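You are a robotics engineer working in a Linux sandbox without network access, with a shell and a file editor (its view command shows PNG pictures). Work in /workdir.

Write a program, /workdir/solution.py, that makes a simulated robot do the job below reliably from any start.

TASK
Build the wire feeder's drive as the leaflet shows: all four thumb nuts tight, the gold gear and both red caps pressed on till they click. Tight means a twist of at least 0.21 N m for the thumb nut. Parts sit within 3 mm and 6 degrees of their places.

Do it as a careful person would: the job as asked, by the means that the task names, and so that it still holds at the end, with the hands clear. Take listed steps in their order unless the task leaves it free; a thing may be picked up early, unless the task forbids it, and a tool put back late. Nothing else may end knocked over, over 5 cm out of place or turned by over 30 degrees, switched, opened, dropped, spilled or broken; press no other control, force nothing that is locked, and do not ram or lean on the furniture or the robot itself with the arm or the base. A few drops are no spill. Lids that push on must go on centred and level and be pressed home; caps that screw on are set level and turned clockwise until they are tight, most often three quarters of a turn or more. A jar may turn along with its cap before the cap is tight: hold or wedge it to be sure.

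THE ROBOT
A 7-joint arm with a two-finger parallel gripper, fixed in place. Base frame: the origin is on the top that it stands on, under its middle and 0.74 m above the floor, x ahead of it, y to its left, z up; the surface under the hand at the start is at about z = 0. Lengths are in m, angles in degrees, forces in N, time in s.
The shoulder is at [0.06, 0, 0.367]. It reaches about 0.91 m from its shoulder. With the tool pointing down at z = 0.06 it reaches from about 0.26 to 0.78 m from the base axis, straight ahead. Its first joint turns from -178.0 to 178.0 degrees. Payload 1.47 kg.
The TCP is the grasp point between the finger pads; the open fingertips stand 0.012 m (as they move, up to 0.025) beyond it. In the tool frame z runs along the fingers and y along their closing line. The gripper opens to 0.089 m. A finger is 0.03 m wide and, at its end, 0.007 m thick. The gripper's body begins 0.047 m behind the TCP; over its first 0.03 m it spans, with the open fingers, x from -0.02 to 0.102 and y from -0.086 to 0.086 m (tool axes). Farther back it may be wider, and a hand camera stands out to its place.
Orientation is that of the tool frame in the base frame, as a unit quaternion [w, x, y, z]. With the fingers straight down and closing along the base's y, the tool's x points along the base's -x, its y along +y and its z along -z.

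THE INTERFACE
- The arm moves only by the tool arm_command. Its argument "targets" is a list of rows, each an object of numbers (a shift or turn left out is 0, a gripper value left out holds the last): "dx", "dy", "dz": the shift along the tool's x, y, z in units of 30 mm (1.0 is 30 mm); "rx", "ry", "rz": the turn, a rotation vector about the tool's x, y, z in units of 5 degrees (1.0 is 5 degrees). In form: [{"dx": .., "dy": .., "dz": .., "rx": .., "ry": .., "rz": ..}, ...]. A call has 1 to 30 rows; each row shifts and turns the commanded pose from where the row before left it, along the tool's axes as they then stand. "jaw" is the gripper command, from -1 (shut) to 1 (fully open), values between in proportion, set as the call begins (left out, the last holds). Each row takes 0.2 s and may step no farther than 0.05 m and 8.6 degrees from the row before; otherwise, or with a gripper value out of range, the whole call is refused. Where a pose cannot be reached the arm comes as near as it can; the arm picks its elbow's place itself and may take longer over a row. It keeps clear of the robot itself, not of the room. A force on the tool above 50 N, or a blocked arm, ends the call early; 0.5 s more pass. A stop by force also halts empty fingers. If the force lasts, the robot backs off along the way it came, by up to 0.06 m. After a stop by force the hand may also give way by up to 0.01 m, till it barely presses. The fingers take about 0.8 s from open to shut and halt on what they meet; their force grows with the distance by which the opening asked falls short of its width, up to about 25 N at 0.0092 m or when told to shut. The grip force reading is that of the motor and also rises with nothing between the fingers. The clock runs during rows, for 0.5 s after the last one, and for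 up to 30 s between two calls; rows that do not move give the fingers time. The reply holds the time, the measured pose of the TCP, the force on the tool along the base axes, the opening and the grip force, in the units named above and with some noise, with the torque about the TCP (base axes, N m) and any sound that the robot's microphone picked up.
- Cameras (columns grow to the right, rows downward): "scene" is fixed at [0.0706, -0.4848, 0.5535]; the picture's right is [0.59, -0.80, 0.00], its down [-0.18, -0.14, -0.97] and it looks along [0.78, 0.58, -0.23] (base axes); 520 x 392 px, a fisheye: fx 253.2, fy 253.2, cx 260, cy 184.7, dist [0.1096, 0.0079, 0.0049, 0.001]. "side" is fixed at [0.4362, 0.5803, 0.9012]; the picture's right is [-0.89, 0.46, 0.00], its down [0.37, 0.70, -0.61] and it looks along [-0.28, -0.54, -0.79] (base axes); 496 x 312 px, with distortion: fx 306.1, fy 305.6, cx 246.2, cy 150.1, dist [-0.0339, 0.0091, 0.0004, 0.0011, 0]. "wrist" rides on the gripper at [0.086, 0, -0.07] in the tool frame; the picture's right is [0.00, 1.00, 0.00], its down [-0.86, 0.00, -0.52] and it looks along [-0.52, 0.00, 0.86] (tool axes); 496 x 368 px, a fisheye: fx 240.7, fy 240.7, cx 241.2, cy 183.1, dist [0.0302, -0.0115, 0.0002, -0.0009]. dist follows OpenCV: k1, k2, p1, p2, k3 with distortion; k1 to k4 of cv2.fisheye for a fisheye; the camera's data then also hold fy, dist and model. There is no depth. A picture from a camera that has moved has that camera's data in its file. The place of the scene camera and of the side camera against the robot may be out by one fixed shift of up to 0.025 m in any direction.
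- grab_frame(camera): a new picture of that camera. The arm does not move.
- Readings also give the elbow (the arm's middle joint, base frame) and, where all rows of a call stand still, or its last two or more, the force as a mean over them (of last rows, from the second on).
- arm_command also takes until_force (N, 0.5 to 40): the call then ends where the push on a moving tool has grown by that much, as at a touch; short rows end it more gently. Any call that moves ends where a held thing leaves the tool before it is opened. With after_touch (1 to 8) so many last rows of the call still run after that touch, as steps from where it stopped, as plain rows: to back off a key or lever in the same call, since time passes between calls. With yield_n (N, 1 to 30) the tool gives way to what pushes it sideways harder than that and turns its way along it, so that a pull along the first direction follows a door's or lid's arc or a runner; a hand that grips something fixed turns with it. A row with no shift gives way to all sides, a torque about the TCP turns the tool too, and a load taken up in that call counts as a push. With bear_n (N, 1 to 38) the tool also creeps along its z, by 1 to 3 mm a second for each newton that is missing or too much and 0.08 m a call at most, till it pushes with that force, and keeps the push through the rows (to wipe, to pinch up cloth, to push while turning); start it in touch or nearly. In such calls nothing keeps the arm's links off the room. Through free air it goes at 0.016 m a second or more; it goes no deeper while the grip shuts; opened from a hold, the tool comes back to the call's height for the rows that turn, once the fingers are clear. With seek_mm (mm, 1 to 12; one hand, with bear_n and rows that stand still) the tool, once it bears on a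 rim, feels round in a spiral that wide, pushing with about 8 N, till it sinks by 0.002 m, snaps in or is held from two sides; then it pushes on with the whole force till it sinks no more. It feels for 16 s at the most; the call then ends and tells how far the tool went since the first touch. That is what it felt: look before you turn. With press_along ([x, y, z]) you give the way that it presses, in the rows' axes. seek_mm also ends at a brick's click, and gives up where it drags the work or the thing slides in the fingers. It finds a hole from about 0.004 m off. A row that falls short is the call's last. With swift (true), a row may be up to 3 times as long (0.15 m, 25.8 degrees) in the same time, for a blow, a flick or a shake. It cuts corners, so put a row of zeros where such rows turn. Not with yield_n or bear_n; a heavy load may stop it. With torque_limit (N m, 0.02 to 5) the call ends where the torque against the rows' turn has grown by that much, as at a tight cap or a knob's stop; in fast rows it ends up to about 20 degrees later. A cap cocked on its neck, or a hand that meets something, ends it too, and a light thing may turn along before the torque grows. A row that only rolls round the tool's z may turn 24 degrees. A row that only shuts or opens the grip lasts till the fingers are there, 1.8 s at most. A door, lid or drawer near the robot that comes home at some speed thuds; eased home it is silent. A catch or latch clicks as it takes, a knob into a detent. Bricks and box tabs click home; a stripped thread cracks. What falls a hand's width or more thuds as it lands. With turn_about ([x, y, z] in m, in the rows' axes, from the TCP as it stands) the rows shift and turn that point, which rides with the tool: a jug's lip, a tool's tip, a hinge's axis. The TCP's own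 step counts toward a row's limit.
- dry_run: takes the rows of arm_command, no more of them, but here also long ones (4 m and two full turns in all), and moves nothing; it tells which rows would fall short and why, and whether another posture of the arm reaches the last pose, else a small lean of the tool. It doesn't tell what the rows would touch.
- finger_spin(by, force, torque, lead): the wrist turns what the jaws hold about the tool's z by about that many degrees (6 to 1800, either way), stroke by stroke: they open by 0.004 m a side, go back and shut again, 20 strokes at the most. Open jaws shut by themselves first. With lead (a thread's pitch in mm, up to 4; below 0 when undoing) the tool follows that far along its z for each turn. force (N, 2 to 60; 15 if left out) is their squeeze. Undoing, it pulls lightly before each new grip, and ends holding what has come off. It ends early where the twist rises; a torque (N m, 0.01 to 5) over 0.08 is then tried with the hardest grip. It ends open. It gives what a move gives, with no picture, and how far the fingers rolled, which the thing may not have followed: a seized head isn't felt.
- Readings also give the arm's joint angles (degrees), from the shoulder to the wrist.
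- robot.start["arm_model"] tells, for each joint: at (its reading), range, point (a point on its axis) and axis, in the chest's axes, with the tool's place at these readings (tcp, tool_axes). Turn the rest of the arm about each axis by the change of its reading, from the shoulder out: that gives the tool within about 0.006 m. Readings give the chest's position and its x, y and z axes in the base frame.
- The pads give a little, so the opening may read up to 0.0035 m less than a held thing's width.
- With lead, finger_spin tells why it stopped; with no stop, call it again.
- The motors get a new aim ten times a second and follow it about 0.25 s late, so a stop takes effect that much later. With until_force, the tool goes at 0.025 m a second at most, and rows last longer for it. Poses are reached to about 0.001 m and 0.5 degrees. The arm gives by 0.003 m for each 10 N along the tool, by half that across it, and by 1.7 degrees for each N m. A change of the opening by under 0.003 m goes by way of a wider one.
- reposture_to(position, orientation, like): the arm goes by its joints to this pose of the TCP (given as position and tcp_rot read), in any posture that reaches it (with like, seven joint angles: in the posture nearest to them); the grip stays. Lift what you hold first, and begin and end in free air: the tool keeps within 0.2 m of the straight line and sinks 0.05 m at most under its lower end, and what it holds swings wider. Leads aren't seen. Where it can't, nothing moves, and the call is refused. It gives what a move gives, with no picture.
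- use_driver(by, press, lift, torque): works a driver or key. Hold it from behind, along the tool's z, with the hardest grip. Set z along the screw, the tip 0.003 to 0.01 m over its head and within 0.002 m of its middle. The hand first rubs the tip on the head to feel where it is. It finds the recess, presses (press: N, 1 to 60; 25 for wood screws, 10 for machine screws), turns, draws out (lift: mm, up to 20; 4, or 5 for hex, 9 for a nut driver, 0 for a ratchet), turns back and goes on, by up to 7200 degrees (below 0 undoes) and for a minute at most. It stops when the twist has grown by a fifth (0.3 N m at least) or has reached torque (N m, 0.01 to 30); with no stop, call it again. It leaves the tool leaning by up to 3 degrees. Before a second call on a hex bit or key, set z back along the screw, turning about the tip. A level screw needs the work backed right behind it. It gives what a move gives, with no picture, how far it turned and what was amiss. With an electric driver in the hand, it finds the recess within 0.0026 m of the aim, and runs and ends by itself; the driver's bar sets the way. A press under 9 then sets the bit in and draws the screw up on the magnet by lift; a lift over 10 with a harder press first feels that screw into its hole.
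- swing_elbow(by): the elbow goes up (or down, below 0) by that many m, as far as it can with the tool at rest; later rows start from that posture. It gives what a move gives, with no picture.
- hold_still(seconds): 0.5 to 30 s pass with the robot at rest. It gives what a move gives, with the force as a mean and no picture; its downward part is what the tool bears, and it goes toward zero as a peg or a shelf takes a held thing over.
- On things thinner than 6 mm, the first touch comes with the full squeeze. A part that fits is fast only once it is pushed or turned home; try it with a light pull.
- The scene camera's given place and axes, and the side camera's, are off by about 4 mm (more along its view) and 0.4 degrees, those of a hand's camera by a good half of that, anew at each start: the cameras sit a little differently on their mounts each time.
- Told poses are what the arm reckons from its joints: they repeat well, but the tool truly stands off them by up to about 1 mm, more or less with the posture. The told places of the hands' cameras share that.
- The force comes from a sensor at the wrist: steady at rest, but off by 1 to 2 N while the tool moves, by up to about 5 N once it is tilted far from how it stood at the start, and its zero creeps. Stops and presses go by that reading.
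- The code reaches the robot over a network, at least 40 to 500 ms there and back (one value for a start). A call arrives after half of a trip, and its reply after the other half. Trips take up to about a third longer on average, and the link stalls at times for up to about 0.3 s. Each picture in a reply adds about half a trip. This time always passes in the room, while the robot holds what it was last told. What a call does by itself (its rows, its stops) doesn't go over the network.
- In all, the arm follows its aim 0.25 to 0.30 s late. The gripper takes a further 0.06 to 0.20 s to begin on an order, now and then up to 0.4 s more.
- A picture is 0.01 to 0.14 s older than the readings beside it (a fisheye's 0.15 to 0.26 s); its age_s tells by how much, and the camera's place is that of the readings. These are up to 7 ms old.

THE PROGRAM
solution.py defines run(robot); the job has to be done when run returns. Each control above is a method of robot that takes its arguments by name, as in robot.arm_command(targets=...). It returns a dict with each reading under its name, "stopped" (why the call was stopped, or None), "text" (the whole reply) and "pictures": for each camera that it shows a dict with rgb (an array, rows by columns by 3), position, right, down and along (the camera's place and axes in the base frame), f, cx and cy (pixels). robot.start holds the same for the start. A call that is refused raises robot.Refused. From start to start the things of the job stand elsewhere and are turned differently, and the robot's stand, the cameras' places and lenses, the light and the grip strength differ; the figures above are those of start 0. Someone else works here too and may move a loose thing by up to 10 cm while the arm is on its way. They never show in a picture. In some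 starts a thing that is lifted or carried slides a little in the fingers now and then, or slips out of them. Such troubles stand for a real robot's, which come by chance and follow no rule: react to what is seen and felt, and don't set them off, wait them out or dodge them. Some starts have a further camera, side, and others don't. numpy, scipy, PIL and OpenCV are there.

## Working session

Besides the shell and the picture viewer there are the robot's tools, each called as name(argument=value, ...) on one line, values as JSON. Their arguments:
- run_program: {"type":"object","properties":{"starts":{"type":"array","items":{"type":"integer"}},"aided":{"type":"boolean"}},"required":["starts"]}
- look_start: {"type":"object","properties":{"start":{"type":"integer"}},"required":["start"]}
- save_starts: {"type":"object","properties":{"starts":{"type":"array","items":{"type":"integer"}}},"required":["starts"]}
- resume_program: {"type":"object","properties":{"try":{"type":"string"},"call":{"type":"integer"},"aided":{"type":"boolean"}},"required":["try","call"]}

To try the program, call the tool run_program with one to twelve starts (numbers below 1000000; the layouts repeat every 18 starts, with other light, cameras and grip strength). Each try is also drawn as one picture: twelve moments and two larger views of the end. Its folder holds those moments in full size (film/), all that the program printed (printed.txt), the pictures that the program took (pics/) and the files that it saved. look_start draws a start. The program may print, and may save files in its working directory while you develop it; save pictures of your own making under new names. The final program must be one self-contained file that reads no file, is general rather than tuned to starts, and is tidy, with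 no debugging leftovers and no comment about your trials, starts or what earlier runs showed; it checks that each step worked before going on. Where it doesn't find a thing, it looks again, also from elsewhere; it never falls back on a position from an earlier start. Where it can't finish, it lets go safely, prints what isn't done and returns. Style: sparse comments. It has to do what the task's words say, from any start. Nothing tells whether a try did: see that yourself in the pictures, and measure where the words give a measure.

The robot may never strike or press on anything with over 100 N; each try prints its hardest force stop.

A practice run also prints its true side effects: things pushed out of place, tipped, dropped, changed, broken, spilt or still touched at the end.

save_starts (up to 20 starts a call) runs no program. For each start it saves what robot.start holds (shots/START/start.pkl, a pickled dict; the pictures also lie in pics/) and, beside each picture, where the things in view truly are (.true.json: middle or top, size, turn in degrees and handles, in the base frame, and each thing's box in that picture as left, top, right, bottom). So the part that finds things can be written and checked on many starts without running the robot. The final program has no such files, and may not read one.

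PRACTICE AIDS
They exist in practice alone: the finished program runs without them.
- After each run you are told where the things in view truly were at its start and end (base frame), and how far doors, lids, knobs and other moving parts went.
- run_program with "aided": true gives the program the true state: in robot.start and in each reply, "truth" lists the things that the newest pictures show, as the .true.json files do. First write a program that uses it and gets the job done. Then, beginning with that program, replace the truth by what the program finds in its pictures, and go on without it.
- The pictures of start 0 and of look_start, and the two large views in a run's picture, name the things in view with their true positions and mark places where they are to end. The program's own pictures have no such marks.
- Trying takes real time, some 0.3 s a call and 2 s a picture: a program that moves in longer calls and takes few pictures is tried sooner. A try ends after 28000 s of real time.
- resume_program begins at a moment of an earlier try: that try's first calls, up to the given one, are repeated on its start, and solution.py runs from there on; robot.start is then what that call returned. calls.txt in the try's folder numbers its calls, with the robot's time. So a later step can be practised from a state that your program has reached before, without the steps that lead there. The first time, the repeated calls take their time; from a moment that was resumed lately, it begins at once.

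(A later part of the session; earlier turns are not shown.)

```bash
cd /workdir && cat src/i_job.py
```

```text
# ---------------------------------------------------------------- the job

HOVER, SEATED, PINS = 14, 3.5, 11
THREAD, PITCH, TIGHT, TIGHTENING = 7.5, 1.25, 0.23, 0.29
LOOKALIKES = ("black", "steel", "white")


class Job:
    def __init__(self, robot):
        self.arm, self.troubles = Arm(robot), (Trouble, robot.Refused)
        self.bench, self.loose, self.built = None, [], []
        self.fallen, self.leads, self.misses, self.fumbles = set(), [], [], []

    # ---- looking

    def survey(self, distance):
        arm = self.arm
        arm.move(raised(arm.aim, 410), OPEN)
        bearing = azimuth(arm.pose[:3, 3])
        arm.swing(track([bearing, -5, 0, 115, 0, 70, 0], [polar(bearing, distance, 410)])[-1])
        views = []
        for index, bearing in enumerate(np.linspace(88, -88, 9) * (1 if bearing > 0 else -1)):
            arm.go(polar(bearing, distance, 410, tilt=0 if index % 2 else -28))
            views.append(arm.look())
        bench = Bench(views)
        if bench.plate_support < 0.3:
            raise Trouble("the drive's plate wasn't found")
        arm.obstacles = STAND + bench.tall
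        arm.ground = box(-999, 999, -999, 999, -99, 40) + box(-115, 115, -82, 126, -99, 45).at(bench.plate)
        self.calibrate(bench, views)
        self.bench = bench
        self.loose = find_parts([self.sight(view) for view in views], bench, SHOULDER, 900)

    def calibrate(self, bench, views):
        """Fits the camera's mount and the plate together, from pictures with the hand turned."""
        def model(x, view):
            return inv(view.told @ shift(*x[:3]) @ turn(*x[3:6])) @ bench.plate @ shift(*x[6:8]) @ turn(z=x[8])

        middle, close = bench.plate[:3, 3], []
        for twist in (0, 100, -100):
            self.arm.go(polar(azimuth(middle), max(radius(middle), 270), 135, twist))
            close.append(self.arm.look())
        x, support = fit(views + close, PLATE, model, (3, 3, 3, 0.3, 0.3, 0.3, 9, 9, 3), (12, 8, 5, 3, 2, 2), STAND)
        if support < 0.5:
            raise Trouble("the pictures of the plate don't agree")
        bench.plate = bench.plate @ shift(*x[6:8]) @ turn(z=x[8])
        self.arm.mount = shift(*x[:3]) @ turn(*x[3:6])
        for view in views:
            view.mount = self.arm.mount

    @property
    def standing(self):
        return self.bench.fixed + union(thing.shape for thing in self.built)

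    def sight(self, view):
        return Sight(view, self.bench.tint, self.standing.grown(2))

    def look(self, centre, reach):
        """Takes a picture and renews what is known of the loose parts near the centre."""
        sight = self.sight(self.arm.look())
        found = find_parts([sight], self.bench, centre, reach, self.fallen, self.loose)
        self.loose = found + [thing for thing in self.loose
                              if (norm(thing.middle[:2] - centre[:2]) > reach - 25 or sight.seen(thing.corners) < 0.9)
                              and all(norm(thing.middle - other.middle) > 22 for other in found)]
        return found

    def look_from(self, poses, point):
        """Looks at a point from the first of the poses that the hand can get to."""
        for pose in poses:
            if room([pose], OPEN, self.arm.obstacles + self.arm.ground) > 12 and self.arm.reaches(pose):
                if self.arm.route([pose], OPEN):
                    self.arm.go(pose, OPEN)
                    return self.look(point, 190)
        return []

    def look_over(self, point, axis=np.zeros(3)):
        """Looks at a point from above, and as squarely to the axis as can be."""
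        distance = radius(point)
        reach, tilt = np.clip(distance + 10, 270, 600), -30 * ramp(distance, 480, 700)
        poses = [polar(azimuth(point), reach, height, twist, tilt=tilt)
                 for height in (190, 280, 370) for twist in (0, -70, 70)]
        poses.sort(key=lambda pose: pose[2, 3] + max(40, abs((apply(pose, CAMERA) - point) @ axis)))
        return self.look_from(poses, point)

    def tell_top(self, guide):
        """Makes out which end of the toppled middle guide is its top."""
        point = guide.middle
        self.look_from([tool_pose(point + (0, 0, height), heading(guide.pose) + yaw, 15) @ shift(25)
                        for height in (75, 120) for yaw in (0, 180, 35, -35, 145, -145)], point)
        views = [self.arm.look() for _ in range(8)]
        for thing in self.loose:
            if thing.kind is MIDDLE and norm(thing.middle - point) < 20:
                thing.lead = 0.1
                if hole_height(views, thing.pose) < MIDDLE.middle[2]:
                    thing.pose = thing.pose @ shift(*2 * MIDDLE.middle) @ DOWN

    def search(self, kind):
        """The loose parts of a kind, likeliest first; where none is known, it looks for one."""
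        def doubt(thing):
            return (max(0, SURE - thing.score) + norm(thing.middle - self.bench.plate[:3, 3]) / 1e4
                    + 0.1 * sum(norm(thing.middle - miss) < 15 for miss in self.misses))

        def known(limit):
            return sorted((thing for thing in self.loose if thing.kind is kind and doubt(thing) < limit), key=doubt)

        while self.leads:
            self.look_over(self.leads.pop())
        colours = LOOKALIKES if kind.colour in LOOKALIKES else (kind.colour,)
        points = [thing.middle for thing in sorted(self.loose, key=lambda thing: thing.score)
                  if thing.kind.colour in colours]
        rings = [polar(bearing * way, distance, 0)[:3, 3]
                 for distance, way in ((280, 1), (480, -1), (700, 1)) for bearing in range(-110, 111, 22)]
        for point in points + [point for point in rings if self.bench.margin([point])[0] > 0]:
            if known(0.26):
                break
            self.fallen.add(kind)
            self.look_over(point)
        else:
            self.misses = []
        if not known(9):
            raise Trouble(f"no {kind.name} was found")
        return known(9)

    # ---- picking up and setting down

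    def effort(self, tool):
        return (abs(wrap(unpolar(tool)[3] - 40 * self.arm.side)) / 100
                + 6 * sum(close_to(tool, fumble, 12, 12) for fumble in self.fumbles))

    def seats(self, goal):
        """For each way of holding the part, the grip that has the most room on the plate."""
        kind, seats = goal.kind, []
        around = self.standing.near(goal.middle, 80)
        for held in holds(kind):
            options = []
            for pose in spun(goal):
                tool, gap = pose @ inv(held), kind.width + RELEASE
                if room([tool, shift(z=80) @ tool], gap, self.arm.obstacles) > 10:
                    cost = self.effort(tool) - 5 * min(room([tool], gap, around), 2)
                    options.append(Grip(tool, held, kind.width, cost, pose))
            seats += islice((grip for grip in sorted(options) if self.arm.reaches(grip.tool)), 1)
        return seats

    def best_grip(self, thing, seats):
        arm = self.arm
        others = self.standing + union(other.shape for other in self.loose if other is not thing)
        others = (others.near(thing.middle, 150) + arm.obstacles.grown(6)).near(thing.middle, 300)
        for grips in (fitting_grips(thing, seats), regrips(thing)):
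            queue, routes = sorted(replace(grip, cost=grip.cost + self.effort(grip.tool)) for grip in grips), 0
            while queue and routes < 8:
                grip = heappop(queue)
                if grip.opening:
                    routes += 1
                    if arm.route([grip.before, grip.tool], grip.opening):
                        return grip
                elif (free := room([grip.tool], grip.width + NARROW, others)) > 1 and arm.reaches(grip.tool):
                    way = [grip.tool @ shift(z=-APPROACH / 2)] + [shift(z=z) @ grip.before for z in (0, 30, 60)]
                    if (free := min(free, room(way, grip.width + NARROW, others), WIDE - NARROW)) > 1:
                        heappush(queue, replace(grip, cost=grip.cost + 8 / free - 1, opening=grip.width + NARROW + free))
        return None

    def approach(self, kind, seats):
        """Brings the open hand before a part of the kind; returns the part, as seen from there, and its grip."""
        arm = self.arm
        thing = self.search(kind)[0]
        if kind.shape is GUIDE and thing.lead < 0.08:
            self.look_over(thing.middle, thing.pose[:3, 0])
        if kind is MIDDLE and lean(thing.pose) > 10:
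            self.tell_top(thing)
        for thing in self.search(kind):
            self.leads = [thing.middle]
            if grip := self.best_grip(thing, seats):
                break
        for looks in range(3):
            if not grip:
                raise Trouble(f"the {kind.name} can't be gripped where it lies")
            if close_to(arm.aim, grip.before, 15, 15) and track(arm.joints, [grip.before, grip.tool]):
                arm.move(grip.before, grip.opening)
            else:
                arm.go(grip.before, grip.opening, then=[grip.tool])
            if looks and norm(thing.middle - self.leads[0]) < 7 or apply(grip.before, CAMERA)[2] < 110:
                return thing, grip
            self.leads = [thing.middle]
            thing = next((other for other in self.look(thing.middle, 100)
                          if other.kind is kind and norm(other.middle - thing.middle) < 30), None)
            if not thing:
                break
            grip = self.best_grip(thing, seats)
        self.misses += self.leads
        raise Trouble(f"the {kind.name} isn't where it was")

    def fetch(self, kind, seats):
        arm = self.arm
        thing, grip = self.approach(kind, seats)
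        arm.feel(grip.tool)
        if close_to(arm.pose, grip.tool, 3, 3):
            arm.grip(0)
            if abs(arm.gap - grip.width) < (5 if grip.seat is None else 2.5):
                across, _, along = (inv(arm.pose) @ grip.tool)[:3, 3]
                arm.load, arm.width = Thing(kind, shift(across, 0, along) @ grip.held), grip.width
                self.loose.remove(thing)
                self.leads = []
                return grip
            thing.lead = -0.08
            arm.grip(max(arm.gap + NARROW, grip.opening))
        self.misses.append(thing.middle)
        self.fumbles.append(grip.tool)
        arm.move(arm.pose @ shift(z=-APPROACH))
        raise Trouble(f"the fingers didn't get the {kind.name}")

    def set_down(self):
        """Stands the held part on a free piece of the bench, or lays it there with its top toward the robot."""
        arm, load, spots = self.arm, self.arm.load, self.bench.spots
        others = self.standing.grown(8) + union(thing.shape for thing in self.loose)
        free = np.minimum(others.distance(spots + (0, 0, 10)), self.bench.margin(spots) - 50)
        costs = (norm(spots - arm.pose[:3, 3]) + 20 * np.maximum(0, 75 - free)
                 + 20 * np.maximum(0, np.abs(norm(spots[:, :2] - SHOULDER[:2]) - 480) - 110))
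        _, tilt = landing(load.kind, load.pose)
        points = np.vstack([hand_points(round(arm.gap)), load.corners])
        twists = sorted(range(-150, 181, 30),
                        key=lambda twist: abs(twist) + 200 * (tool_pose((0, 0, 0), twist, tilt) @ load.pose)[0, 2])
        for spot, twist in product(spots[np.argsort(costs)[:200:5]], twists):
            tool = tool_pose(spot, azimuth(spot) + twist, tilt) @ shift(*-load.middle)
            tool = shift(z=-apply(tool, points)[:, 2].min()) @ tool
            way = [shift(z=25) @ tool, tool, tool @ shift(z=-APPROACH)]
            if room(way, arm.width + RELEASE, others) > 8 and arm.reaches(tool) and arm.route(way, arm.gap):
                arm.go(way[0], then=way[1:])
                arm.feel(shift(z=-8) @ tool, 4)
                self.fallen.add(load.kind)
                self.leads.append(spot)
                self.let_go(APPROACH)
                return
        raise Trouble("there is no room on the bench")

    def let_go(self, retreat):
        arm = self.arm
        arm.load = None
        arm.grip(arm.width + RELEASE)
        arm.follow(line(arm.aim, arm.aim @ shift(z=-retreat)))

    # ---- fitting

    def line_up(self, seat):
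        """Holds the part over its seat, looks, and returns the tool's pose that would seat it."""
        arm, load, plate = self.arm, self.arm.load, self.bench.plate
        goal = seat @ inv(load.pose)
        arm.go(shift(z=load.kind.travel + HOVER) @ goal, then=[goal])
        view = arm.look()
        across, along = find_load(Sight(view, self.bench.tint, Shape()), load)
        load.pose = shift(across, 0, along) @ load.pose
        if abs(along) > 3 or abs(across) > 3:
            raise Trouble(f"the {load.kind.name} slid in the fingers")
        screen = union(thing.shape for thing in self.built) + load.shape.at(view.tool)
        x, support = fit([view], PLATE, lambda x, _: inv(view.pose) @ shift(*x[:3]) @ plate @ turn(z=x[3]),
                         (2, 2, 2, 0.5), (5, 3, 2), screen.grown(1) + STAND)
        if support > 0.5:
            seat = shift(*x[:3]) @ plate @ turn(z=x[3]) @ inv(plate) @ seat
        return seat @ inv(load.pose)

    def lower(self, goal):
        """Lowers the part till it touches; tells how far over its seat that is."""
        arm = self.arm
        over = shift(z=arm.load.kind.travel + HOVER - 4) @ goal
        arm.follow([over] + line(over, shift(z=-5) @ goal, 10), until_force=5)
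        return self.height(goal)

    def height(self, goal):
        return self.arm.pose[2, 3] - goal[2, 3]

    def insert(self, goal):
        arm, kind = self.arm, self.arm.load.kind
        self.lower(goal)
        for width in (3, 2, 4):
            if self.height(goal) < SEATED:
                break
            if kind is ARM and self.height(goal) < PINS + 2:
                arm.follow([arm.aim @ turn(z=4 * np.sin(i * np.pi / 8)) for i in range(17)], bear_n=6)
            else:
                arm.press(10, seek_mm=width if self.height(goal) > kind.travel - 5 else 2)
            if self.height(goal) > SEATED:
                arm.follow([shift(z=2) @ arm.pose] + line(arm.pose, shift(z=-5 - self.height(goal)) @ arm.pose, 10),
                           until_force=5)
        if abs(self.height(goal)) > SEATED:
            raise Trouble(f"the {kind.name} didn't go home")

    def snap(self, goal):
        arm, kind = self.arm, self.arm.load.kind
        arm.clicked = False
        if self.lower(goal) > kind.travel - 5:
            arm.press(10, seek_mm=3)
        for force in (12, 18, 24):
            if not arm.clicked and self.height(goal) < kind.travel - 2:
                arm.press(force, 6)
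        if not arm.clicked:
            raise Trouble(f"the {kind.name} didn't click")

    def screw(self, goal):
        arm, width = self.arm, NUT.width
        back = arm.roll_room(-1)
        arm.roll(back, 0)
        goal = goal @ arm.load.pose @ turn(z=-back) @ inv(arm.load.pose)
        if self.lower(goal) > THREAD + SEATED:
            arm.press(10, seek_mm=3)
        arm.roll(arm.roll_room(1), 0, sink=1, torque_limit=0.12)
        height = self.height(goal)
        if not arm.feel(shift(z=5) @ arm.pose, 3):
            raise Trouble("the thumb nut didn't take the thread")
        arm.load = None
        for _ in range(24):
            arm.roll(arm.roll_room(-1), width + RELEASE, sink=self.height(goal) - max(height, 0) - 4)
            angle, before = arm.roll_room(1), self.height(goal)
            arm.roll(angle, width - 6, sink=PITCH * angle / 360, torque_limit=0.1)
            height += self.height(goal) - before
            if arm.stopped and self.tighten():
                return
        raise Trouble("the thumb nut didn't get tight")

    def tighten(self):
        arm = self.arm
        arm.roll(max(arm.roll_room(-1), -90), NUT.width + RELEASE)
        slack = arm.twist
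        arm.grip(0)
        arm.roll(min(arm.roll_room(1), 100), 0, step=4, torque_limit=TIGHTENING)
        return bool(arm.stopped) or abs(arm.twist - slack) > TIGHT

    def install(self, goal):
        arm, kind = self.arm, goal.kind
        seats = self.seats(goal)
        if not seats:
            raise Trouble(f"the {kind.name}'s place is out of reach")
        grip = self.fetch(kind, seats)
        if grip.seat is None:
            arm.move(shift(z=10) @ grip.before)
            self.set_down()
            return False
        tool = self.line_up(grip.seat)
        {NUT: self.screw, DRIVE_GEAR: self.snap, CAP: self.snap}.get(kind, self.insert)(tool)
        self.built.append(goal)
        self.let_go(APPROACH)
        return True

    def recover(self):
        """Frees the hand after a step that went wrong."""
        arm = self.arm
        if arm.load and arm.gap > arm.width - 5:
            try:
                if arm.pose[2, 3] < 140 and arm.feel(arm.aim @ shift(z=-arm.load.kind.travel), 15):
                    self.let_go(APPROACH)
                else:
                    self.set_down()
            except self.troubles as trouble:
                print(f"Setting it down failed: {trouble}.")
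        if arm.load and arm.gap < arm.width - 5:
            self.fallen.add(arm.load.kind)
            self.leads.append(arm.pose[:3, 3])
            arm.load = None

    def persist(self, task, tries):
        for attempt in range(tries):
            try:
                if not self.arm.load and task(attempt):
                    return True
            except self.troubles as trouble:
                print(f"Trying again: {trouble}.")
            self.recover()
        return False

    def build(self):
        if self.persist(lambda attempt: self.survey(400 + 40 * attempt) or True, 3):
            for kind, place in STEPS:
                if not self.persist(lambda _: self.install(Thing(kind, self.bench.plate @ place)), 10):
                    break
        self.persist(lambda _: self.arm.move(raised(self.arm.aim, 200)) or True, 2)
        missing = [kind.name for kind, _ in STEPS[len(self.built):]]
        print(f"Not fitted: {', '.join(missing)}." if missing else "The drive is built.")


def run(robot):
    Job(robot).build()
```

```bash
cd /workdir && cat src/d_view.py src/e_scene.py src/f_find.py
```

```text
# ---------------------------------------------------------------- pictures

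def blur(image, sigma):
    return cv2.GaussianBlur(image.astype(np.float32), (0, 0), sigma)


def disc(size):
    return cv2.getStructuringElement(cv2.MORPH_ELLIPSE, (2 * int(round(size)) + 1,) * 2)


def sample(image, pixels):
    pixels = np.asarray(pixels, np.float32)
    if pixels.ndim == 2:
        return cv2.remap(image, pixels[None], None, cv2.INTER_LINEAR)[0]
    return cv2.remap(image, pixels, None, cv2.INTER_LINEAR)


class View:
    """A picture of the wrist camera; mount corrects the camera's told pose."""

    def __init__(self, picture, tool, gap, mount):
        self.rgb = np.asarray(picture["rgb"])
        self.focal = np.array([picture["f"], picture.get("fy", picture["f"])])
        self.centre = np.array([picture["cx"], picture["cy"]])
        self.distortion = np.r_[np.asarray(picture["dist"])[3::-1], 1]
        left, _, right = np.linalg.svd(np.array([picture["right"], picture["down"], picture["along"]]).T)
        self.told = shift(*1000 * np.asarray(picture["position"]))
        self.told[:3, :3] = left @ right
        self.tool, self.mount = tool, mount
        self.hand = gripper(gap).at(tool)
        self.smooth = blur(self.rgb, 0.7)
        self.log = np.log(self.smooth + 10)
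        red, green, blue = np.moveaxis(self.log, 2, 0)
        self.tint = np.dstack([red - blue, green - (red + blue) / 2, (red + green + blue) / 3])
        self.pixels = np.dstack(np.meshgrid(np.arange(self.rgb.shape[1]), np.arange(self.rgb.shape[0])))
        self.lit = (norm((self.pixels - self.centre) / self.focal) < 0.98).astype(np.float32)

    @property
    def pose(self):
        return self.told @ self.mount

    @property
    def eye(self):
        return self.pose[:3, 3]

    def lens(self, points):
        off_axis = np.hypot(points[..., 0], points[..., 1]) + 1e-9
        angle = np.arctan2(off_axis, points[..., 2])
        bent = angle * np.polyval(self.distortion, np.minimum(angle, 1.5) ** 2)
        return points[..., :2] * (bent / off_axis)[..., None] * self.focal + self.centre

    def project(self, points):
        return self.lens(apply(inv(self.pose), points))

    def rays(self, pixels):
        flat = (pixels - self.centre) / self.focal
        angle = bent = norm(flat)[..., None] + 1e-9
        for _ in range(4):
            angle = bent / np.polyval(self.distortion, angle ** 2)
        return np.concatenate([flat * np.sin(angle) / bent, np.cos(angle)], -1) @ self.pose[:3, :3].T

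    def unblocked(self, shape):
        """A mask of the pixels that see past the hand and the shape."""
        coarse = self.pixels[::3, ::3] + 1
        far = self.eye + 3000 * self.rays(coarse).reshape(-1, 3)
        hidden = (self.hand + shape).hides(self.eye, far).reshape(coarse.shape[:2])
        hidden = np.kron(hidden, np.ones((3, 3), np.uint8))[:self.lit.shape[0], :self.lit.shape[1]]
        return self.lit * (cv2.dilate(hidden, disc(1)) == 0)

    def outline(self, shape, pose, screen, spacing=4.0):
        """The shape's edges, in its own frame, that this picture shows past the screen."""
        eye = apply(inv(pose), self.eye)
        step = 2 ** round(np.log2(spacing * norm(eye) / self.focal[0]))
        edges = shape.edges(step, eye)
        edges = edges[~shape.core.hides(eye, edges[:, :3])]
        points = apply(pose, edges[:, :3])
        return edges[(sample(self.lit, self.project(points)) > 0.99) & ~(self.hand + screen).hides(self.eye, points)]

    def trace(self, edges, to_camera, reach):
        """Looks across each edge for the picture's own: its pixel, normal and a weight."""
        pixels = self.lens(apply(to_camera, edges[:, :3]))
        along = self.lens(apply(to_camera, edges[:, :3] + 0.1 * edges[:, 3:])) - pixels
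        along /= norm(along)[:, None] + 1e-9
        normals = along[:, ::-1] * [-1, 1]
        offsets = np.arange(-reach - 1, reach + 1.1, 0.5)
        line = pixels[:, None] + normals[:, None] * offsets[:, None]
        profile = sum(sample(self.smooth, line + k * along[:, None]) for k in (-1, 0, 1)) / 3
        slope = norm(profile[:, 2:] - profile[:, :-2]) / (profile.mean((1, 2))[:, None] + 25)
        before, here, after = slope[:, :-2], slope[:, 1:-1], slope[:, 2:]
        peaks = here * (here >= before) * (here >= after)
        best = np.arange(len(peaks)), (peaks * np.exp(-(offsets[2:-2] / reach) ** 2)).argmax(1)
        fine = 0.25 * (before - after)[best] / np.minimum((before - 2 * here + after)[best], -1e-6)
        found = pixels + normals * (offsets[2:-2][best[1]] + np.clip(fine, -0.25, 0.25))[:, None]
        return found, normals, ramp(peaks[best], 0.025, 0.09)


def fit(views, shape, model, spread, reaches, screen=Shape()):
    """Fits a shape's edges. model(x, view) is its pose in the view's camera; x is near zero, within spread.

    Returns x and the share of the edges that the pictures confirm.
    """
    spread = np.asarray(spread, float)
    x, support = np.zeros(len(spread)), 0.0
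    for reach in reaches:
        traces = []
        for view in views:
            edges = view.outline(shape, view.pose @ model(x, view), screen)
            if len(edges):
                traces.append((view, edges[:, :3], *view.trace(edges, model(x, view), reach)))
        if sum(len(t[1]) for t in traces) < 10:
            return x, 0.0

        def misfit(values):
            return np.concatenate([((view.lens(apply(model(values, view), points)) - found) * normals).sum(1)
                                   for view, points, found, normals, _ in traces])

        strength, error = np.concatenate([t[4] for t in traces]), misfit(x)
        slopes = np.array([misfit(x + 0.01 * unit) - error for unit in np.eye(len(x))]).T / 0.01
        for scale in (reach, reach / 2, reach / 4, reach / 4):
            weighted = slopes.T * strength / (1 + (error / scale) ** 2)
            change = -np.linalg.solve(weighted @ slopes + np.diag(spread ** -2), weighted @ error + x / spread ** 2)
            x, error = x + change, error + slopes @ change
        support = np.mean(strength * ramp(np.abs(error), 1.5, 0.5))
    return x, support


def fit_flat(views, shape, pose, reaches, screen=Shape(), spread=(10, 10, 10)):
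    """Fits a shape that may slide and turn on a level surface."""
    def slid(x):
        return shift(*pose[:2, 3] + x[:2]) @ turn(z=x[2]) @ shift(*-pose[:2, 3]) @ pose

    x, support = fit(views, shape, lambda x, view: inv(view.pose) @ slid(x), spread, reaches, screen)
    return slid(x), support


class Grid:
    """A square, level grid of points."""

    def __init__(self, centre, half, cell):
        self.cell, self.count = cell, int(half / cell)
        self.corner = np.asarray(centre[:2]) - self.count * cell
        steps = np.arange(2 * self.count + 1) * cell
        x, y = np.meshgrid(self.corner[0] + steps, self.corner[1] + steps)
        self.height = centre[2]
        self.points = np.dstack([x, y, np.full(x.shape, self.height)])

    def cells(self, points, eye):
        """Where the points appear on the grid from the eye, as column and row."""
        flat = eye[:2] + (points[:, :2] - eye[:2]) * (eye[2] - self.height) / (eye[2] - points[:, 2:])
        return (flat - self.corner) / self.cell

    def blend(self, views, layers, masks):
        """The mean of the views' layers on the grid, favouring steep views, and its weight."""
        total = weights = 0
        for view, layer, mask in zip(views, layers, masks):
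            pixels = view.project(self.points)
            weight = (sample(mask, pixels) > 0.99) * ((view.eye[2] - self.height) / norm(self.points - view.eye)) ** 6
            total, weights = total + (sample(layer, pixels).T * weight.T).T, weights + weight
        return (total.T / (weights.T + 1e-6)).T.astype(np.float32), weights


# ---------------------------------------------------------------- the bench

def bench_tint(views):
    """The bench is the bluest large surface in reach."""
    tints = np.vstack([view.tint[view.unblocked(STAND) > 0][::20] for view in views])
    tint = np.median(tints[tints[:, 0] < np.percentile(tints[:, 0], 20)], 0)
    for _ in range(5):
        tint = tints[(np.abs(tints - tint) < [0.08, 0.03, 0.6]).all(1)].mean(0)
    return tint


def against_bench(view, tint, mask):
    """Each pixel's tint less that of the bench round it."""
    small, usable = view.tint[::4, ::4], mask[::4, ::4]
    ground = tint
    for tolerance in ([0.09, 0.03, 0.7], [0.06, 0.02, 0.4], [0.05, 0.02, 0.3]):
        weight = usable * (np.abs(small - ground) < tolerance).all(2)
        ground = (blur(small * weight[..., None], 7) + 0.002 * tint) / (blur(weight, 7) + 0.002)[..., None]
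    return view.tint - cv2.resize(ground.astype(np.float32), view.tint.shape[1::-1])


def unlike_bench(difference):
    warm, green, light = np.moveaxis(difference, 2, 0)
    return np.maximum.reduce([ramp(warm - 1.5 * np.minimum(green, 0), 0.05, 0.14), ramp(np.abs(green), 0.04, 0.1),
                              ramp(-warm, 0.15, 0.3), ramp(light, 0.2, 0.4)])


def best_match(grid, layer, patches):
    """The pose on the grid at which weighted rectangles (x0, x1, y0, y1, weight) gather the most of the layer."""
    around = Grid((0, 0, 0), 1.3 * np.abs(np.array(patches)[:, :4]).max(), grid.cell).points
    best = -np.inf, None
    for yaw in range(0, 360, 4):
        x, y, _ = np.moveaxis(apply(turn(z=-yaw), around), 2, 0)
        areas = [((x > x0) & (x < x1) & (y > y0) & (y < y1), weight) for x0, x1, y0, y1, weight in patches]
        kernel = sum(area * weight / area.sum() for area, weight in areas)
        _, score, _, (column, row) = cv2.minMaxLoc(cv2.filter2D(layer, -1, kernel, borderType=cv2.BORDER_CONSTANT))
        if score > best[0]:
            best = score, shift(*grid.points[row, column]) @ turn(z=yaw)
    return best


class Bench:
    """The bench and what stays put on it: the plate, the leaflet, the wall behind it and other tall things."""

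    def __init__(self, views):
        self.tint = bench_tint(views)
        masks = [view.unblocked(STAND.grown(5)) for view in views]
        differences = [against_bench(view, self.tint, mask) for view, mask in zip(views, masks)]
        unlike = [unlike_bench(difference) for difference in differences]
        grid = self.grid = Grid((*SHOULDER[:2], 0), 1100, 5)
        covered, weight = grid.blend(views, unlike, masks)
        bare = cv2.morphologyEx(np.uint8((covered < 0.7) & (weight > 0)), cv2.MORPH_OPEN, disc(4))
        _, labels, stats, _ = cv2.connectedComponentsWithStats(bare)
        hull = cv2.convexHull(cv2.findNonZero(np.uint8(labels == 1 + stats[1:, cv2.CC_STAT_AREA].argmax())))
        top = cv2.fillConvexPoly(np.zeros_like(bare), hull, 1)
        self.margins = grid.cell * cv2.distanceTransform(top, cv2.DIST_L2, 3)
        self.spots = grid.points[::4, ::4][grid.cell * cv2.distanceTransform(bare * top, cv2.DIST_L2, 3)[::4, ::4] > 35]

        raised = Grid((*SHOULDER[:2], PLATE_HEIGHT), 1100, 5)
        bright, _ = raised.blend(views, [np.clip(d[..., 2], -0.4, 0.25) for d in differences], masks)
        _, plate = best_match(raised, np.where(top, bright, 0.15), [
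            (-105, 105, -72, 62, 1), (-125, -105, -72, 62, -0.25), (105, 125, -72, 62, -0.25),
            (-105, 105, -92, -72, -0.25), (-105, 105, 62, 82, -0.25), (-18, 18, 65, 120, -0.1)])
        self.plate, self.plate_support = fit_flat(views, PLATE, plate, (6, 4, 3, 2), STAND)

        covered, _ = grid.blend(views, unlike, [view.unblocked(STAND + self.housing.grown(5)) for view in views])
        _, leaflet = best_match(grid, np.where(top, covered, 0.5), [
            (-212, 212, 0, 50, 1), (-212, 212, -30, 0, -0.6), (-290, -230, -10, 30, -0.2), (230, 290, -10, 30, -0.2)])
        self.leaflet, self.leaflet_support = fit_flat(views, LEAFLET, leaflet, (20, 12, 8, 5, 3), STAND, (40, 40, 10))

        centre, size, angle = cv2.minAreaRect(np.float32(grid.points[top > 0, :2]))
        wall = max((shift(*centre) @ turn(z=angle + 90 * k) @ shift(size[k % 2] / 2) for k in range(4)),
                   key=lambda rim: rim[:3, 0] @ self.leaflet[:3, 1])
        self.tall = (LEAFLET + LEAFLET_PROP).at(self.leaflet) + box(10, 300, -999, 999, 0, 999).at(wall)
        covered, _ = grid.blend(views, unlike, [view.unblocked(self.fixed.grown(12)) for view in views])
        depth = grid.cell * cv2.distanceTransform(np.uint8((covered > 0.85) & (self.margins > 15)), cv2.DIST_L2, 5)
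        while depth.max() > 45:
            point, size = grid.points[np.unravel_index(depth.argmax(), depth.shape)], depth.max()
            self.tall += rod(size + 14, 0, 60, *point[:2]) + rod(size, 60, 160, *point[:2])
            depth[norm(grid.points - point) + depth < size + 25] = 0

    @property
    def housing(self):
        return (HOUSING + STUDS).at(self.plate)

    @property
    def fixed(self):
        return STAND + self.housing + self.tall

    def margin(self, points):
        """How far the points lie inside the bench's edge."""
        return sample(self.margins, (np.asarray(points)[..., :2] - self.grid.corner) / self.grid.cell)


# ---------------------------------------------------------------- finding parts

PLAUSIBLE, SURE = 0.36, 0.58


class Sight:
    """A view sorted into the colours of the parts."""

    def __init__(self, view, tint, screen):
        self.view, self.screen = view, screen
        self.mask = view.unblocked(screen)
        difference = against_bench(view, tint, self.mask)
        warm, green, self.light = np.moveaxis(difference, 2, 0).copy()
        self.unlike = unlike_bench(difference)
        self.contrast = np.exp(self.light / 2)[..., None] * np.dstack([warm, 2 * green, 1 - np.exp(-self.light / 2)])
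        self.layers = {"yellow": ramp(green, 0.03, 0.09) * ramp(warm - green, 0.2, 0.32),
                       "green": ramp(green, 0.06, 0.18) * ramp(warm - green, 0.15, 0.05),
                       "red": ramp(-green, 0.1, 0.22) * ramp(warm, 0.3, 0.5),
                       "blue": ramp(-warm, 0.15, 0.35)}
        coloured = cv2.dilate(np.maximum.reduce(list(self.layers.values())), disc(1))
        grey = np.maximum(self.unlike, ramp(-self.light, 0.7, 1.1)) * (1 - coloured)
        self.layers["black"] = grey * ramp(self.light, 0.2, 0.05)
        metal, creamy = grey * (0.4 + 0.6 * ramp(self.light, -0.4, -0.1)), ramp(blur(green, 1.5), -0.014, 0.002)
        self.layers["steel"] = metal * (1 - 0.4 * creamy)
        self.layers["white"] = metal * (0.6 + 0.4 * creamy)

    def pixel_size(self, point):
        return norm(point - self.view.eye) / self.view.focal[0]

    def seen(self, points):
        return sample(self.mask, self.view.project(points)).mean()

    def worth(self, point):
        steepness = self.view.eye[2] / norm(point - self.view.eye)
        return self.seen(Grid(point, 25, 5).points) ** 3 * steepness / self.pixel_size(point)


class Patch:
    """A sight round a point, laid flat, on which poses are rated at many shifts at once."""

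    def __init__(self, sight, grid, colour):
        self.eye, self.grid = sight.view.eye, grid
        pixels = sight.view.project(grid.points)
        mask = sample(sight.mask, pixels)
        own = sample(sight.layers[colour], pixels)
        self.inside = mask * (2 * own - 1)
        self.outside = mask * (1 - own - np.maximum(own, sample(sight.unlike, pixels)))
        self.mask, self.light, self.contrast = mask, sample(sight.light, pixels), sample(sight.contrast, pixels)
        self.softness = np.hypot(1.1 * sight.pixel_size(grid.points[grid.count, grid.count]) / grid.cell, 0.5)
        down, right = np.gradient(blur(sample(sight.view.log, pixels), 0.8), axis=(0, 1))
        slopes = np.array([norm(right * np.sin(a) - down * np.cos(a)) for a in np.arange(8) * np.pi / 8])
        slopes = np.maximum(slopes - 0.5 * np.roll(slopes, 4, 0), 0)
        self.edges = (mask * slopes / (slopes + 0.06) + 0.3 * (1 - mask)).astype(np.float32)

    def rate(self, shape, pose, reach):
        """How well the colour and the edges agree, for each shift of up to reach cells."""
        def gather(image, *index):
            windows = np.lib.stride_tricks.sliding_window_view(image, (2 * reach + 1,) * 2, (-2, -1))
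            rows, columns = (np.clip(i - reach, 0, windows.shape[-3] - 1) for i in index[-2:])
            return windows[(*index[:-2], rows, columns)].sum(0) / max(len(rows), 1)

        def spread_over(area):
            rows, columns = np.nonzero(area)
            chosen = (np.arange(min(120, len(rows))) * 0.618034 % 1 * len(rows)).astype(int)
            return rows[chosen], columns[chosen]

        eye = apply(inv(pose), self.eye)
        body, hole = np.zeros((2, *self.inside.shape), np.uint8)
        for (own, half, _), corners in zip(shape.solids, shape.corners):
            hull = cv2.convexHull(np.int32(16 * self.grid.cells(apply(pose, corners), self.eye)))
            is_hole = half[2] == 0 and not shape.core.hides(eye, [own[:3, 3]])[0]
            cv2.fillConvexPoly(hole if is_hole else body, hull, 1, shift=4)
        inside = spread_over(cv2.erode(body, disc(1)) > hole)
        ring = spread_over(cv2.dilate(body, disc(1 + 4 / self.grid.cell)) > body)
        colour = gather(self.inside, *inside) + gather(self.outside, *ring)
        if hole.any():
            colour -= 0.5 * ramp(gather(self.light, *inside) - gather(self.light, *spread_over(hole)), 0.1, -0.1)

        edges = shape.edges(4, eye)
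        edges = edges[~shape.core.hides(eye, edges[:, :3])]
        cells = self.grid.cells(apply(pose, edges[:, :3]), self.eye)
        along = self.grid.cells(apply(pose, edges[:, :3] + edges[:, 3:]), self.eye) - cells
        bins = np.rint(atan(along[:, 1], along[:, 0]) / 22.5).astype(int) % 8
        return colour / 2, gather(self.edges, bins, *np.rint(cells.T[::-1]).astype(int))

    def explain(self, kind, pose):
        """The share of the contrast in and round its silhouette that the part accounts for."""
        cells = self.grid.cells(apply(pose, kind.corners), self.eye)[:, ::-1]
        window = tuple(slice(max(0, int(low) - 6), max(9, int(high) + 8)) for low, high in zip(cells.min(0), cells.max(0)))
        points = self.grid.points[window]
        layers = kind.shape.at(pose).paint(self.eye, points.reshape(-1, 3)).reshape(-1, *points.shape[:2])
        layers[-1] *= kind is ARM
        used = cv2.dilate(layers[0], disc(6 / self.grid.cell)) * self.mask[window] > 0.99
        if used.sum() < 40:
            return 0.0
        shadow = blur(layers[0], 4 / self.grid.cell) * (1 - layers[0])
        mix = np.array([blur(layer, self.softness)[used] for layer in (*layers, shadow, 1 - layers[0])]).T
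        seen = blur(self.contrast[window], 0.5)[used]
        rest = seen - mix @ np.linalg.solve(mix.T @ mix + 0.5 * np.eye(len(mix.T)), mix.T @ seen)
        return 1 - np.sqrt((rest.var(0).sum() + 3e-4) / (seen.var(0).sum() + 3e-4))


def identify(sights, point, kinds, fallen=(), known=(), floor=0.0):
    """The part, of those kinds, that best explains the pictures near a point."""
    sights = sorted(sights, key=lambda sight: -sight.worth(point))[:3]
    sights = [sight for sight in sights if sight.worth(point) >= 0.4 * sights[0].worth(point)]
    pixel = sights[0].pixel_size(point)
    grid = Grid(point, 85, np.clip(0.7 * pixel, 1.2, 2))
    reach = int(20 / grid.cell)
    patches = {colour: [Patch(sight, grid, colour) for sight in sights] for colour in {kind.colour for kind in kinds}}

    def rating(kind, pose, cells):
        return np.mean([patch.rate(kind.shape, pose, cells) for patch in patches[kind.colour]], 0)

    def belief(guess):
        return (guess.score - 0.04 * pixel * (lean(guess.pose) > 10)
                + max((thing.lead for thing in known if thing.matches(guess)), default=0))

    guesses = []
    for kind in kinds:
        for rest in ((0, 0, 0), *(kind.tipped if kind in fallen else ())):
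            best = {}
            for yaw in range(0, 360 if any(rest) and rest != ON_HEAD else kind.period or 1, 6 if kind is ARM else 12):
                pose = shift(*point[:2], floor) @ turn(z=yaw) @ kind.resting(turn(*rest))
                _, score, _, cell = cv2.minMaxLoc(rating(kind, pose, reach).sum(0))
                if score > best.get(yaw // 90, Thing(kind, pose, -9)).score:
                    best[yaw // 90] = Thing(kind, shift(*(np.array(cell) - reach) * grid.cell) @ pose, score)
            guesses += best.values()
    guesses.sort(key=lambda guess: 0.2 * (lean(guess.pose) > 10) - guess.score)
    guesses = [guess for guess in guesses[:12] if guess.score > guesses[0].score - 0.35]
    screen = sights[0].screen.near(point, 150)
    for guess in guesses:
        guess.pose, _ = fit_flat([s.view for s in sights], guess.kind.shape, guess.pose, (3, 2, 2), screen)
        explained = np.mean([patch.explain(guess.kind, guess.pose) for patch in patches[guess.kind.colour]])
        guess.score = rating(guess.kind, guess.pose, 0).ravel() @ (0.27, 0.2) + 0.53 * explained
    best = max(guesses, key=belief)
    rival = max((belief(guess) for guess in guesses if not best.matches(guess)), default=0)
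    return replace(best, lead=min(belief(best) - rival, 0.1) / max(1, pixel) ** 2)


def find_parts(sights, bench, centre, reach, fallen=(), known=()):
    """The parts on the bench within reach of the centre."""
    grid = Grid((*centre[:2], 14), reach + 40, 4)
    colours = list(sights[0].layers)
    layers, _ = grid.blend([s.view for s in sights], [np.dstack(list(s.layers.values())) for s in sights],
                           [s.mask for s in sights])
    wanted = (bench.margin(grid.points) > 12) & (norm(grid.points[..., :2] - centre[:2]) < reach)
    seeds = []
    for family in (["red"], ["green"], ["blue"], ["yellow"], ["black", "steel", "white"]):
        strength = blur(layers[..., [colours.index(colour) for colour in family]].max(2), 2)
        peaks = wanted & (strength > 0.3) & (strength >= cv2.dilate(strength, disc(4)))
        seeds += [(family, point) for point in grid.points[peaks][np.argsort(-strength[peaks])[:40]]]
    found = []
    for family, point in seeds:
        eye = max(sights, key=lambda sight: sight.worth(point)).view.eye
        if union(thing.shape for thing in found if thing.score > SURE).grown(2).hides(eye, [2 * point - eye])[0]:
            continue
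        thing = identify(sights, point, [kind for kind in KINDS if kind.colour in family], fallen, known)
        rivals = [other for other in found if other.shape.distance([thing.middle])[0] < 4]
        if (thing.score > max([PLAUSIBLE] + [other.score for other in rivals])
                and max(sight.seen(thing.corners) for sight in sights) > 0.6):
            found = [other for other in found if other not in rivals] + [thing]
    return found


def find_load(sight, load):
    """How far a held part sits from where it should, across the fingers and along them."""
    view, kind = sight.view, load.kind
    patch = Patch(sight, Grid(apply(view.tool, load.middle), 85, 1.0), kind.colour)

    def fitted(start, spread):
        def slid(x):
            return view.tool @ shift(x[0], 0, start + x[1]) @ load.pose

        x, support = fit([view], kind.shape, lambda x, _: inv(view.pose) @ slid(x), spread, (4, 2, 2))
        return np.sum(patch.rate(kind.shape, slid(x), 0)) + support, x[0], start + x[1]

    slides = [fitted(start, (0.7, 2)) for start in (-6, 4, 8, 12, 16)]
    return max([fitted(0, (2, 0.3))] + [(score - 0.15, x, z) for score, x, z in slides if abs(z) > 3])[1:]


def hole_height(views, pose):
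    """How far over its foot the middle guide shows its wire hole, a faint warm dot."""
    side = np.sign(apply(inv(pose), views[0].eye)[0])
    y, z = np.meshgrid(np.arange(-5, 5.1, 0.25), np.arange(3, 36.6, 0.25))
    points = apply(pose, np.dstack([np.full(y.shape, 10 * side), y, z]))
    face = sum(sample(np.float32(view.rgb @ (1, 0, -0.5)), view.project(points)) for view in views)
    dots = (blur(face, 3) - blur(face, 7)) * (np.abs(y) < 1.3) * (np.abs(np.abs(z - z.mean()) - 10) < 2.5)
    return z.flat[dots.argmax()]
```

```bash
cd /workdir && cat dev/trace.py build.sh dev/o.sh dev/n.sh; cat dev/mock.py; ls runs | tail -14
```

```text
# ======== dev tracing (not part of the final program)
import pickle, time, traceback
_F = None
_VIEWS = []
_T = [0.0]
np.set_printoptions(suppress=True, precision=1, linewidth=220)
def say(*a):
    print('%6.1f' % _T[0], *a, file=_F, flush=True)
def _fmt(t):
    return '%s %s yaw %.0f lean %.0f sc %.2f+%.2f' % (t.kind.name, t.middle.round(1), heading(t.pose), lean(t.pose), t.score, t.lead)
class Proxy:
    def __init__(s, r):
        s._r = r; s.start = r.start; s.Refused = r.Refused; s.n = 0
    def __getattr__(s, name):
        def call(**kw):
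            s.n += 1
            try:
                o = getattr(s._r, name)(**kw)
            except s._r.Refused as e:
                say('REFUSED', name, e, {k: v for k, v in kw.items() if k != 'targets'}); raise
            if name == 'grab_frame':
                s.truth = o.get('truth'); say('#%d pic %d' % (s.n, len(_VIEWS))); s.pic = o['pictures']['wrist']; return o
            _T[0] = o['time_s']
            if name == 'hold_still': return o
            a = {k: (round(v, 2) if isinstance(v, float) else v) for k, v in kw.items() if k not in ('targets', 'position', 'orientation', 'like')}
            rows = kw.get('targets', [])
            say('#%d' % s.n, name[:3], len(rows), 'rz%.0f' % (5 * sum(r['rz'] for r in rows)), a or '', (1000 * np.array(o['position'])), 'F', o['force'], 'Tz', o['wrist_torque'][2], 'gap %.1f/%s' % (1000 * o['finger_gap'], o['gripper_force']),
                np.array(o['joint angles']).round().astype(int).tolist(), (o['stopped'] or '')[11:60], o.get('heard') or '', 'SHORT' if 'out of reach' in o['text'] else '')
            return o
        return call
def _wrap(owner, name, after):
    f = getattr(owner, name) if not isinstance(owner, dict) else owner[name]
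    def g(*a, **k):
        t = time.process_time(); r = f(*a, **k); after(r, a, time.process_time() - t); return r
    owner.__setitem__(name, g) if isinstance(owner, dict) else setattr(owner, name, g)
_run = run
def run(robot):
    global _F
    _F = open('out.txt', 'w'); robot = Proxy(robot); job = Job(robot); t0 = time.time()
    _wrap(Arm, 'look', lambda r, a, t: _VIEWS.append(dict(pic=robot.pic, tool=r.tool, gap=a[0].gap, truth=robot.truth, call=robot.n, built=len(job.built), load=a[0].load and (a[0].load.kind.name, a[0].load.pose.copy()))))
    _wrap(globals(), 'find_parts', lambda r, a, t: say('found %.1fs' % t, *['\n         ' + _fmt(x) for x in r]))
    _wrap(globals(), 'find_load', lambda r, a, t: say('load', np.round(r, 1)))
    _wrap(Job, 'calibrate', lambda r, a, t: say('plate', a[1].plate[:3, 3], round(heading(a[1].plate), 2), 'mount', a[0].arm.mount[:3, 3], rotvec(a[0].arm.mount).round(2).tolist()))
    _wrap(Job, 'best_grip', lambda r, a, t: say('grip %.1fs' % t, _fmt(a[1]), r and (unpolar(r.tool).round().tolist(), round(float(r.cost), 1), 'slanted' if r.seat is None else '')))
    _wrap(Job, 'seats', lambda r, a, t: say('===== step', len(job.built), a[1].kind.name, '%.1fs' % t, [(unpolar(g.tool)[:4].round().tolist(), round(float(g.cost), 1)) for g in r]))
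    _wrap(Job, 'line_up', lambda r, a, t: say('goal', r[:3, 3], 'plate shift', (r @ job.arm.load.pose - a[1])[:3, 3].round(2).tolist()))
    _wrap(Job, 'lower', lambda r, a, t: say('touch at %.1f' % r))
    _wrap(Job, 'insert', lambda r, a, t: say('seated', (job.arm.pose - a[1])[:3, 3]))
    _wrap(Job, 'snap', lambda r, a, t: say('seated', (job.arm.pose - a[1])[:3, 3]))
    _wrap(Trouble, '__init__', lambda r, a, t: say('TROUBLE', a[1]))
    try:
        DEV(job) if 'DEV' in globals() else job.build()
        if job.built and robot.start.get('truth') is not None:
            m = job.bench.plate[:3, 3]; job.arm.go(polar(azimuth(m), max(radius(m), 270), 190), OPEN); job.arm.look()
            T = robot.truth; E = []
            for b in job.built:
                t = min(T, key=lambda t: norm(1000 * np.array(t['centre']) - b.middle) + 99 * (t['name'] != b.kind.name.replace('red', 'roll')))
                e = norm(1000 * np.array(t['centre']) - b.middle)
                y = wrap((t['yaw'] + 180 * (b.kind is OUTLET) - heading(b.pose)) * 360 / b.kind.period) * b.kind.period / 360 if b.kind.period else 0
                E.append(e)
                if e > 2.5 or abs(y) > 4 or t.get('tilt', 0) > 3: print('OFF', b.kind.name, (1000 * np.array(t['centre']) - b.middle), round(y), t.get('tilt'))
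            print('max err %.1f' % max(E))
    except Exception:
        say(traceback.format_exc()); print(traceback.format_exc()[-600:])
    finally:
        pickle.dump(dict(views=_VIEWS, mount=job.arm.mount, plate=job.bench and job.bench.plate), open('log.pkl', 'wb'))
        print('sim %.0f s, real %.0f s, %d calls' % (_T[0], time.time() - t0, robot.n))
#!/bin/sh
# ./build.sh [final | extra-dev-file]
cd /workdir && cat src/[a-z]_*.py > dev/sol.py
if [ "$1" = final ]; then cp dev/sol.py solution.py; else cat dev/sol.py dev/trace.py $1 > solution.py; fi
#!/bin/sh
# o.sh run from to : compact log
grep -v REFUSED runs/$1/out.txt | awk -v a=$2 -v b=$3 '/^ *[0-9]+\.[0-9] /{t=$1} t>=a && t<=b' | grep -v "^         \| found \| pic " | sed 's/F \[\([^]]*\)\] Tz [-0-9.]* /F[\1] /; s/the force on the tool changed by as much a/touch/; s/  */ /g; s/, /,/g' | cut -c1-190
#!/bin/sh
# n.sh run pattern before after [nth]: log round the nth match
n=$(grep -v "^         \| found \| pic \|REFUSED" runs/$1/out.txt | grep -n "$2" | sed -n "${5:-1}p" | cut -d: -f1)
grep -v "^         \| found \| pic \|REFUSED" runs/$1/out.txt | sed -n "$((n-$3)),$((n+$4))p" | sed "s/the force on the tool changed by as much a/touch/; s/  */ /g; s/, /,/g; s/'jaw': /j/; s/'torque_limit': /T/; s/ arm / /" | cut -c1-175
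from tl import *
import sol,traceback
from multiprocessing import Pool
np.set_printoptions(precision=0)
B=pickle.load(open('dev/bench.pkl','rb'))
class Robot:
    class Refused(Exception): pass
    def __init__(s):
        s.aim=polar(0,400,300); s.q=track([0,-5,0,115,0,70,0],[s.aim])[-1]; s.gap=88.8; s.t=0; s.w=0; s.rep=0; s.start=s.reply()
    def reply(s):
        x,y,z,w=Rotation.from_matrix(s.aim[:3,:3]).as_quat()
        return {'position':s.aim[:3,3]/1000,'tcp_rot':[w,x,y,z],'joint angles':s.q,'finger_gap':s.gap/1000,'wrist_torque':[0,0,0],'force':[0,0,0],'stopped':None,'text':''}
    def arm_command(s,targets,jaw=None,**k):
        assert 1<=len(targets)<=30
        if jaw is not None: s.gap=max((jaw+1)*44.4,s.w)
        for r in targets:
            d=np.array([r['dx'],r['dy'],r['dz']])*30; a=np.array([r['rx'],r['ry'],r['rz']])*5
            assert norm(d)<50 and norm(a)<(8.6 if d.any() or a[:2].any() else 24),r
            s.aim=s.aim@shift(*d)@turn(*a); L=sol.LIMITS; sol.LIMITS=L+[-7,5]; p=track(s.q,[s.aim]); sol.LIMITS=L; s.t+=0.2
            if p is None: raise Exception(f'cannot follow {unpolar(s.aim)} {s.q}')
            s.q=p[-1]
        s.t+=0.7; return s.reply()
    def reposture_to(s,position,orientation,like):
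        P=np.array([chain(q)[0][:3,3] for q in np.linspace(s.q,like,15)])
        sink=min(P[0,2],P[-1,2])-P[:,2].min(); dev=norm(P-np.linspace(P[0],P[-1],15)).max()
        if sink>36 or dev>190: s.log.append(f'   reposture sink {sink:.0f} dev {dev:.0f} {s.q} {np.array(like)}')
        s.q=np.array(like); s.aim=chain(s.q)[0]; s.t+=4; s.rep+=1; return s.reply()
def one(n):
    cv2.setNumThreads(1)
    r=Robot(); job=Job(r); arm=job.arm; b=job.bench=B[n][0]; log=r.log=[]
    T=alltruth(n); job.loose=T+[t for t in (Thing(NAME[a],p,s) for a,p,s in B[n][1]) if t.score>.5 and min(norm(t.middle-o.middle) for o in T)>25]
    arm.obstacles=STAND+b.tall; arm.ground=box(-999,999,-999,999,-99,40)+box(-115,115,-82,126,-99,45).at(b.plate)
    job.look=lambda c,reach:[t for t in job.loose if norm(t.middle-c)<reach]
    bg=job.best_grip
    def best_grip(t,seats):
        g=bg(t,seats); r.w=g.width if g else 0
        if not g or g.seat is None: log.append(f'   {t.kind.name} r={radius(t.middle):.0f} {t.middle} '+(f'slanted {unpolar(g.tool)}' if g else 'NO GRIP'))
        return g
    job.best_grip=best_grip; go=arm.go
    def go2(goal,gap=None,then=()):
        if time.process_time()-t0>40: raise Exception("cpu")
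        try: go(goal,gap,then)
        except Trouble: pickle.dump((arm.aim,arm.joints,arm.gap,arm.load and (arm.load.kind.name,arm.load.pose),goal,then),open(f"/tmp/fail{n}.pkl","wb")); log.append(f'   go {unpolar(arm.aim)} {arm.joints} -> {unpolar(goal)} load {arm.load and arm.load.kind.name} room {room([arm.aim],arm.gap,arm.obstacles,arm.load):.0f} {room([goal],max(gap or 0,arm.gap),arm.obstacles,arm.load):.0f}'); raise
    arm.go=go2
    def line_up(seat):
        goal=seat@inv(arm.load.pose); arm.go(shift(z=arm.load.kind.travel+HOVER)@goal,then=[goal]); 
        if 0: log.append(f'{arm.load.kind.name} {unpolar(goal)[:4]} {arm.joints} room {room([goal],arm.width+7,job.standing):.1f} yaw {heading(inv(b.plate)@goal):.0f} t={r.t:.0f}')
        return goal
    lg=job.let_go
    def let_go(d):
        if arm.pose[2,3]<70 and job.leads:
            P=arm.pose@arm.load.pose; k=arm.load.kind; job.loose.append(Thing(k,shift(*apply(P,k.middle)[:2])@k.resting(turn(*rotvec(P))),1,.1))
        lg(d)
    job.let_go=let_go
    job.line_up=line_up; job.insert=job.snap=arm.move; S=[]
    def screw(g): arm.move(g); S.append(arm.roll_room(1)-arm.roll_room(-1)); arm.roll(arm.roll_room(1),0); arm.roll(-90,0)
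    job.screw=screw; sol.print=lambda *a:log.append('   '+' '.join(a)); t0=time.process_time()
    try:
        for kind,place in STEPS:
            if not any(t.kind is kind for t in job.loose): log.append('   (none known) '+kind.name); job.built.append(Thing(kind,b.plate@place)); continue
            if not job.persist(lambda _:job.install(Thing(kind,b.plate@place)),3): log.append('   FAILED '+kind.name); job.built.append(Thing(kind,b.plate@place)); arm.load=None
    except Exception: log.append(traceback.format_exc()[-100:])
    return '\n'.join([f'layout {n} sim {r.t:.0f} cpu {time.process_time()-t0:.0f} repostures {r.rep} strokes {S}']+list(dict.fromkeys(log)))
with Pool(2) as p:
    for o in p.imap(one,[int(a) for a in sys.argv[1:]] or range(18)): print(o,flush=True)
023_start6
024_start6
025_start72
025_start73
025_start75
025_start76
025_start77
025_start79
025_start80
025_start81
025_start84
025_start86
025_start87
025_start89
```

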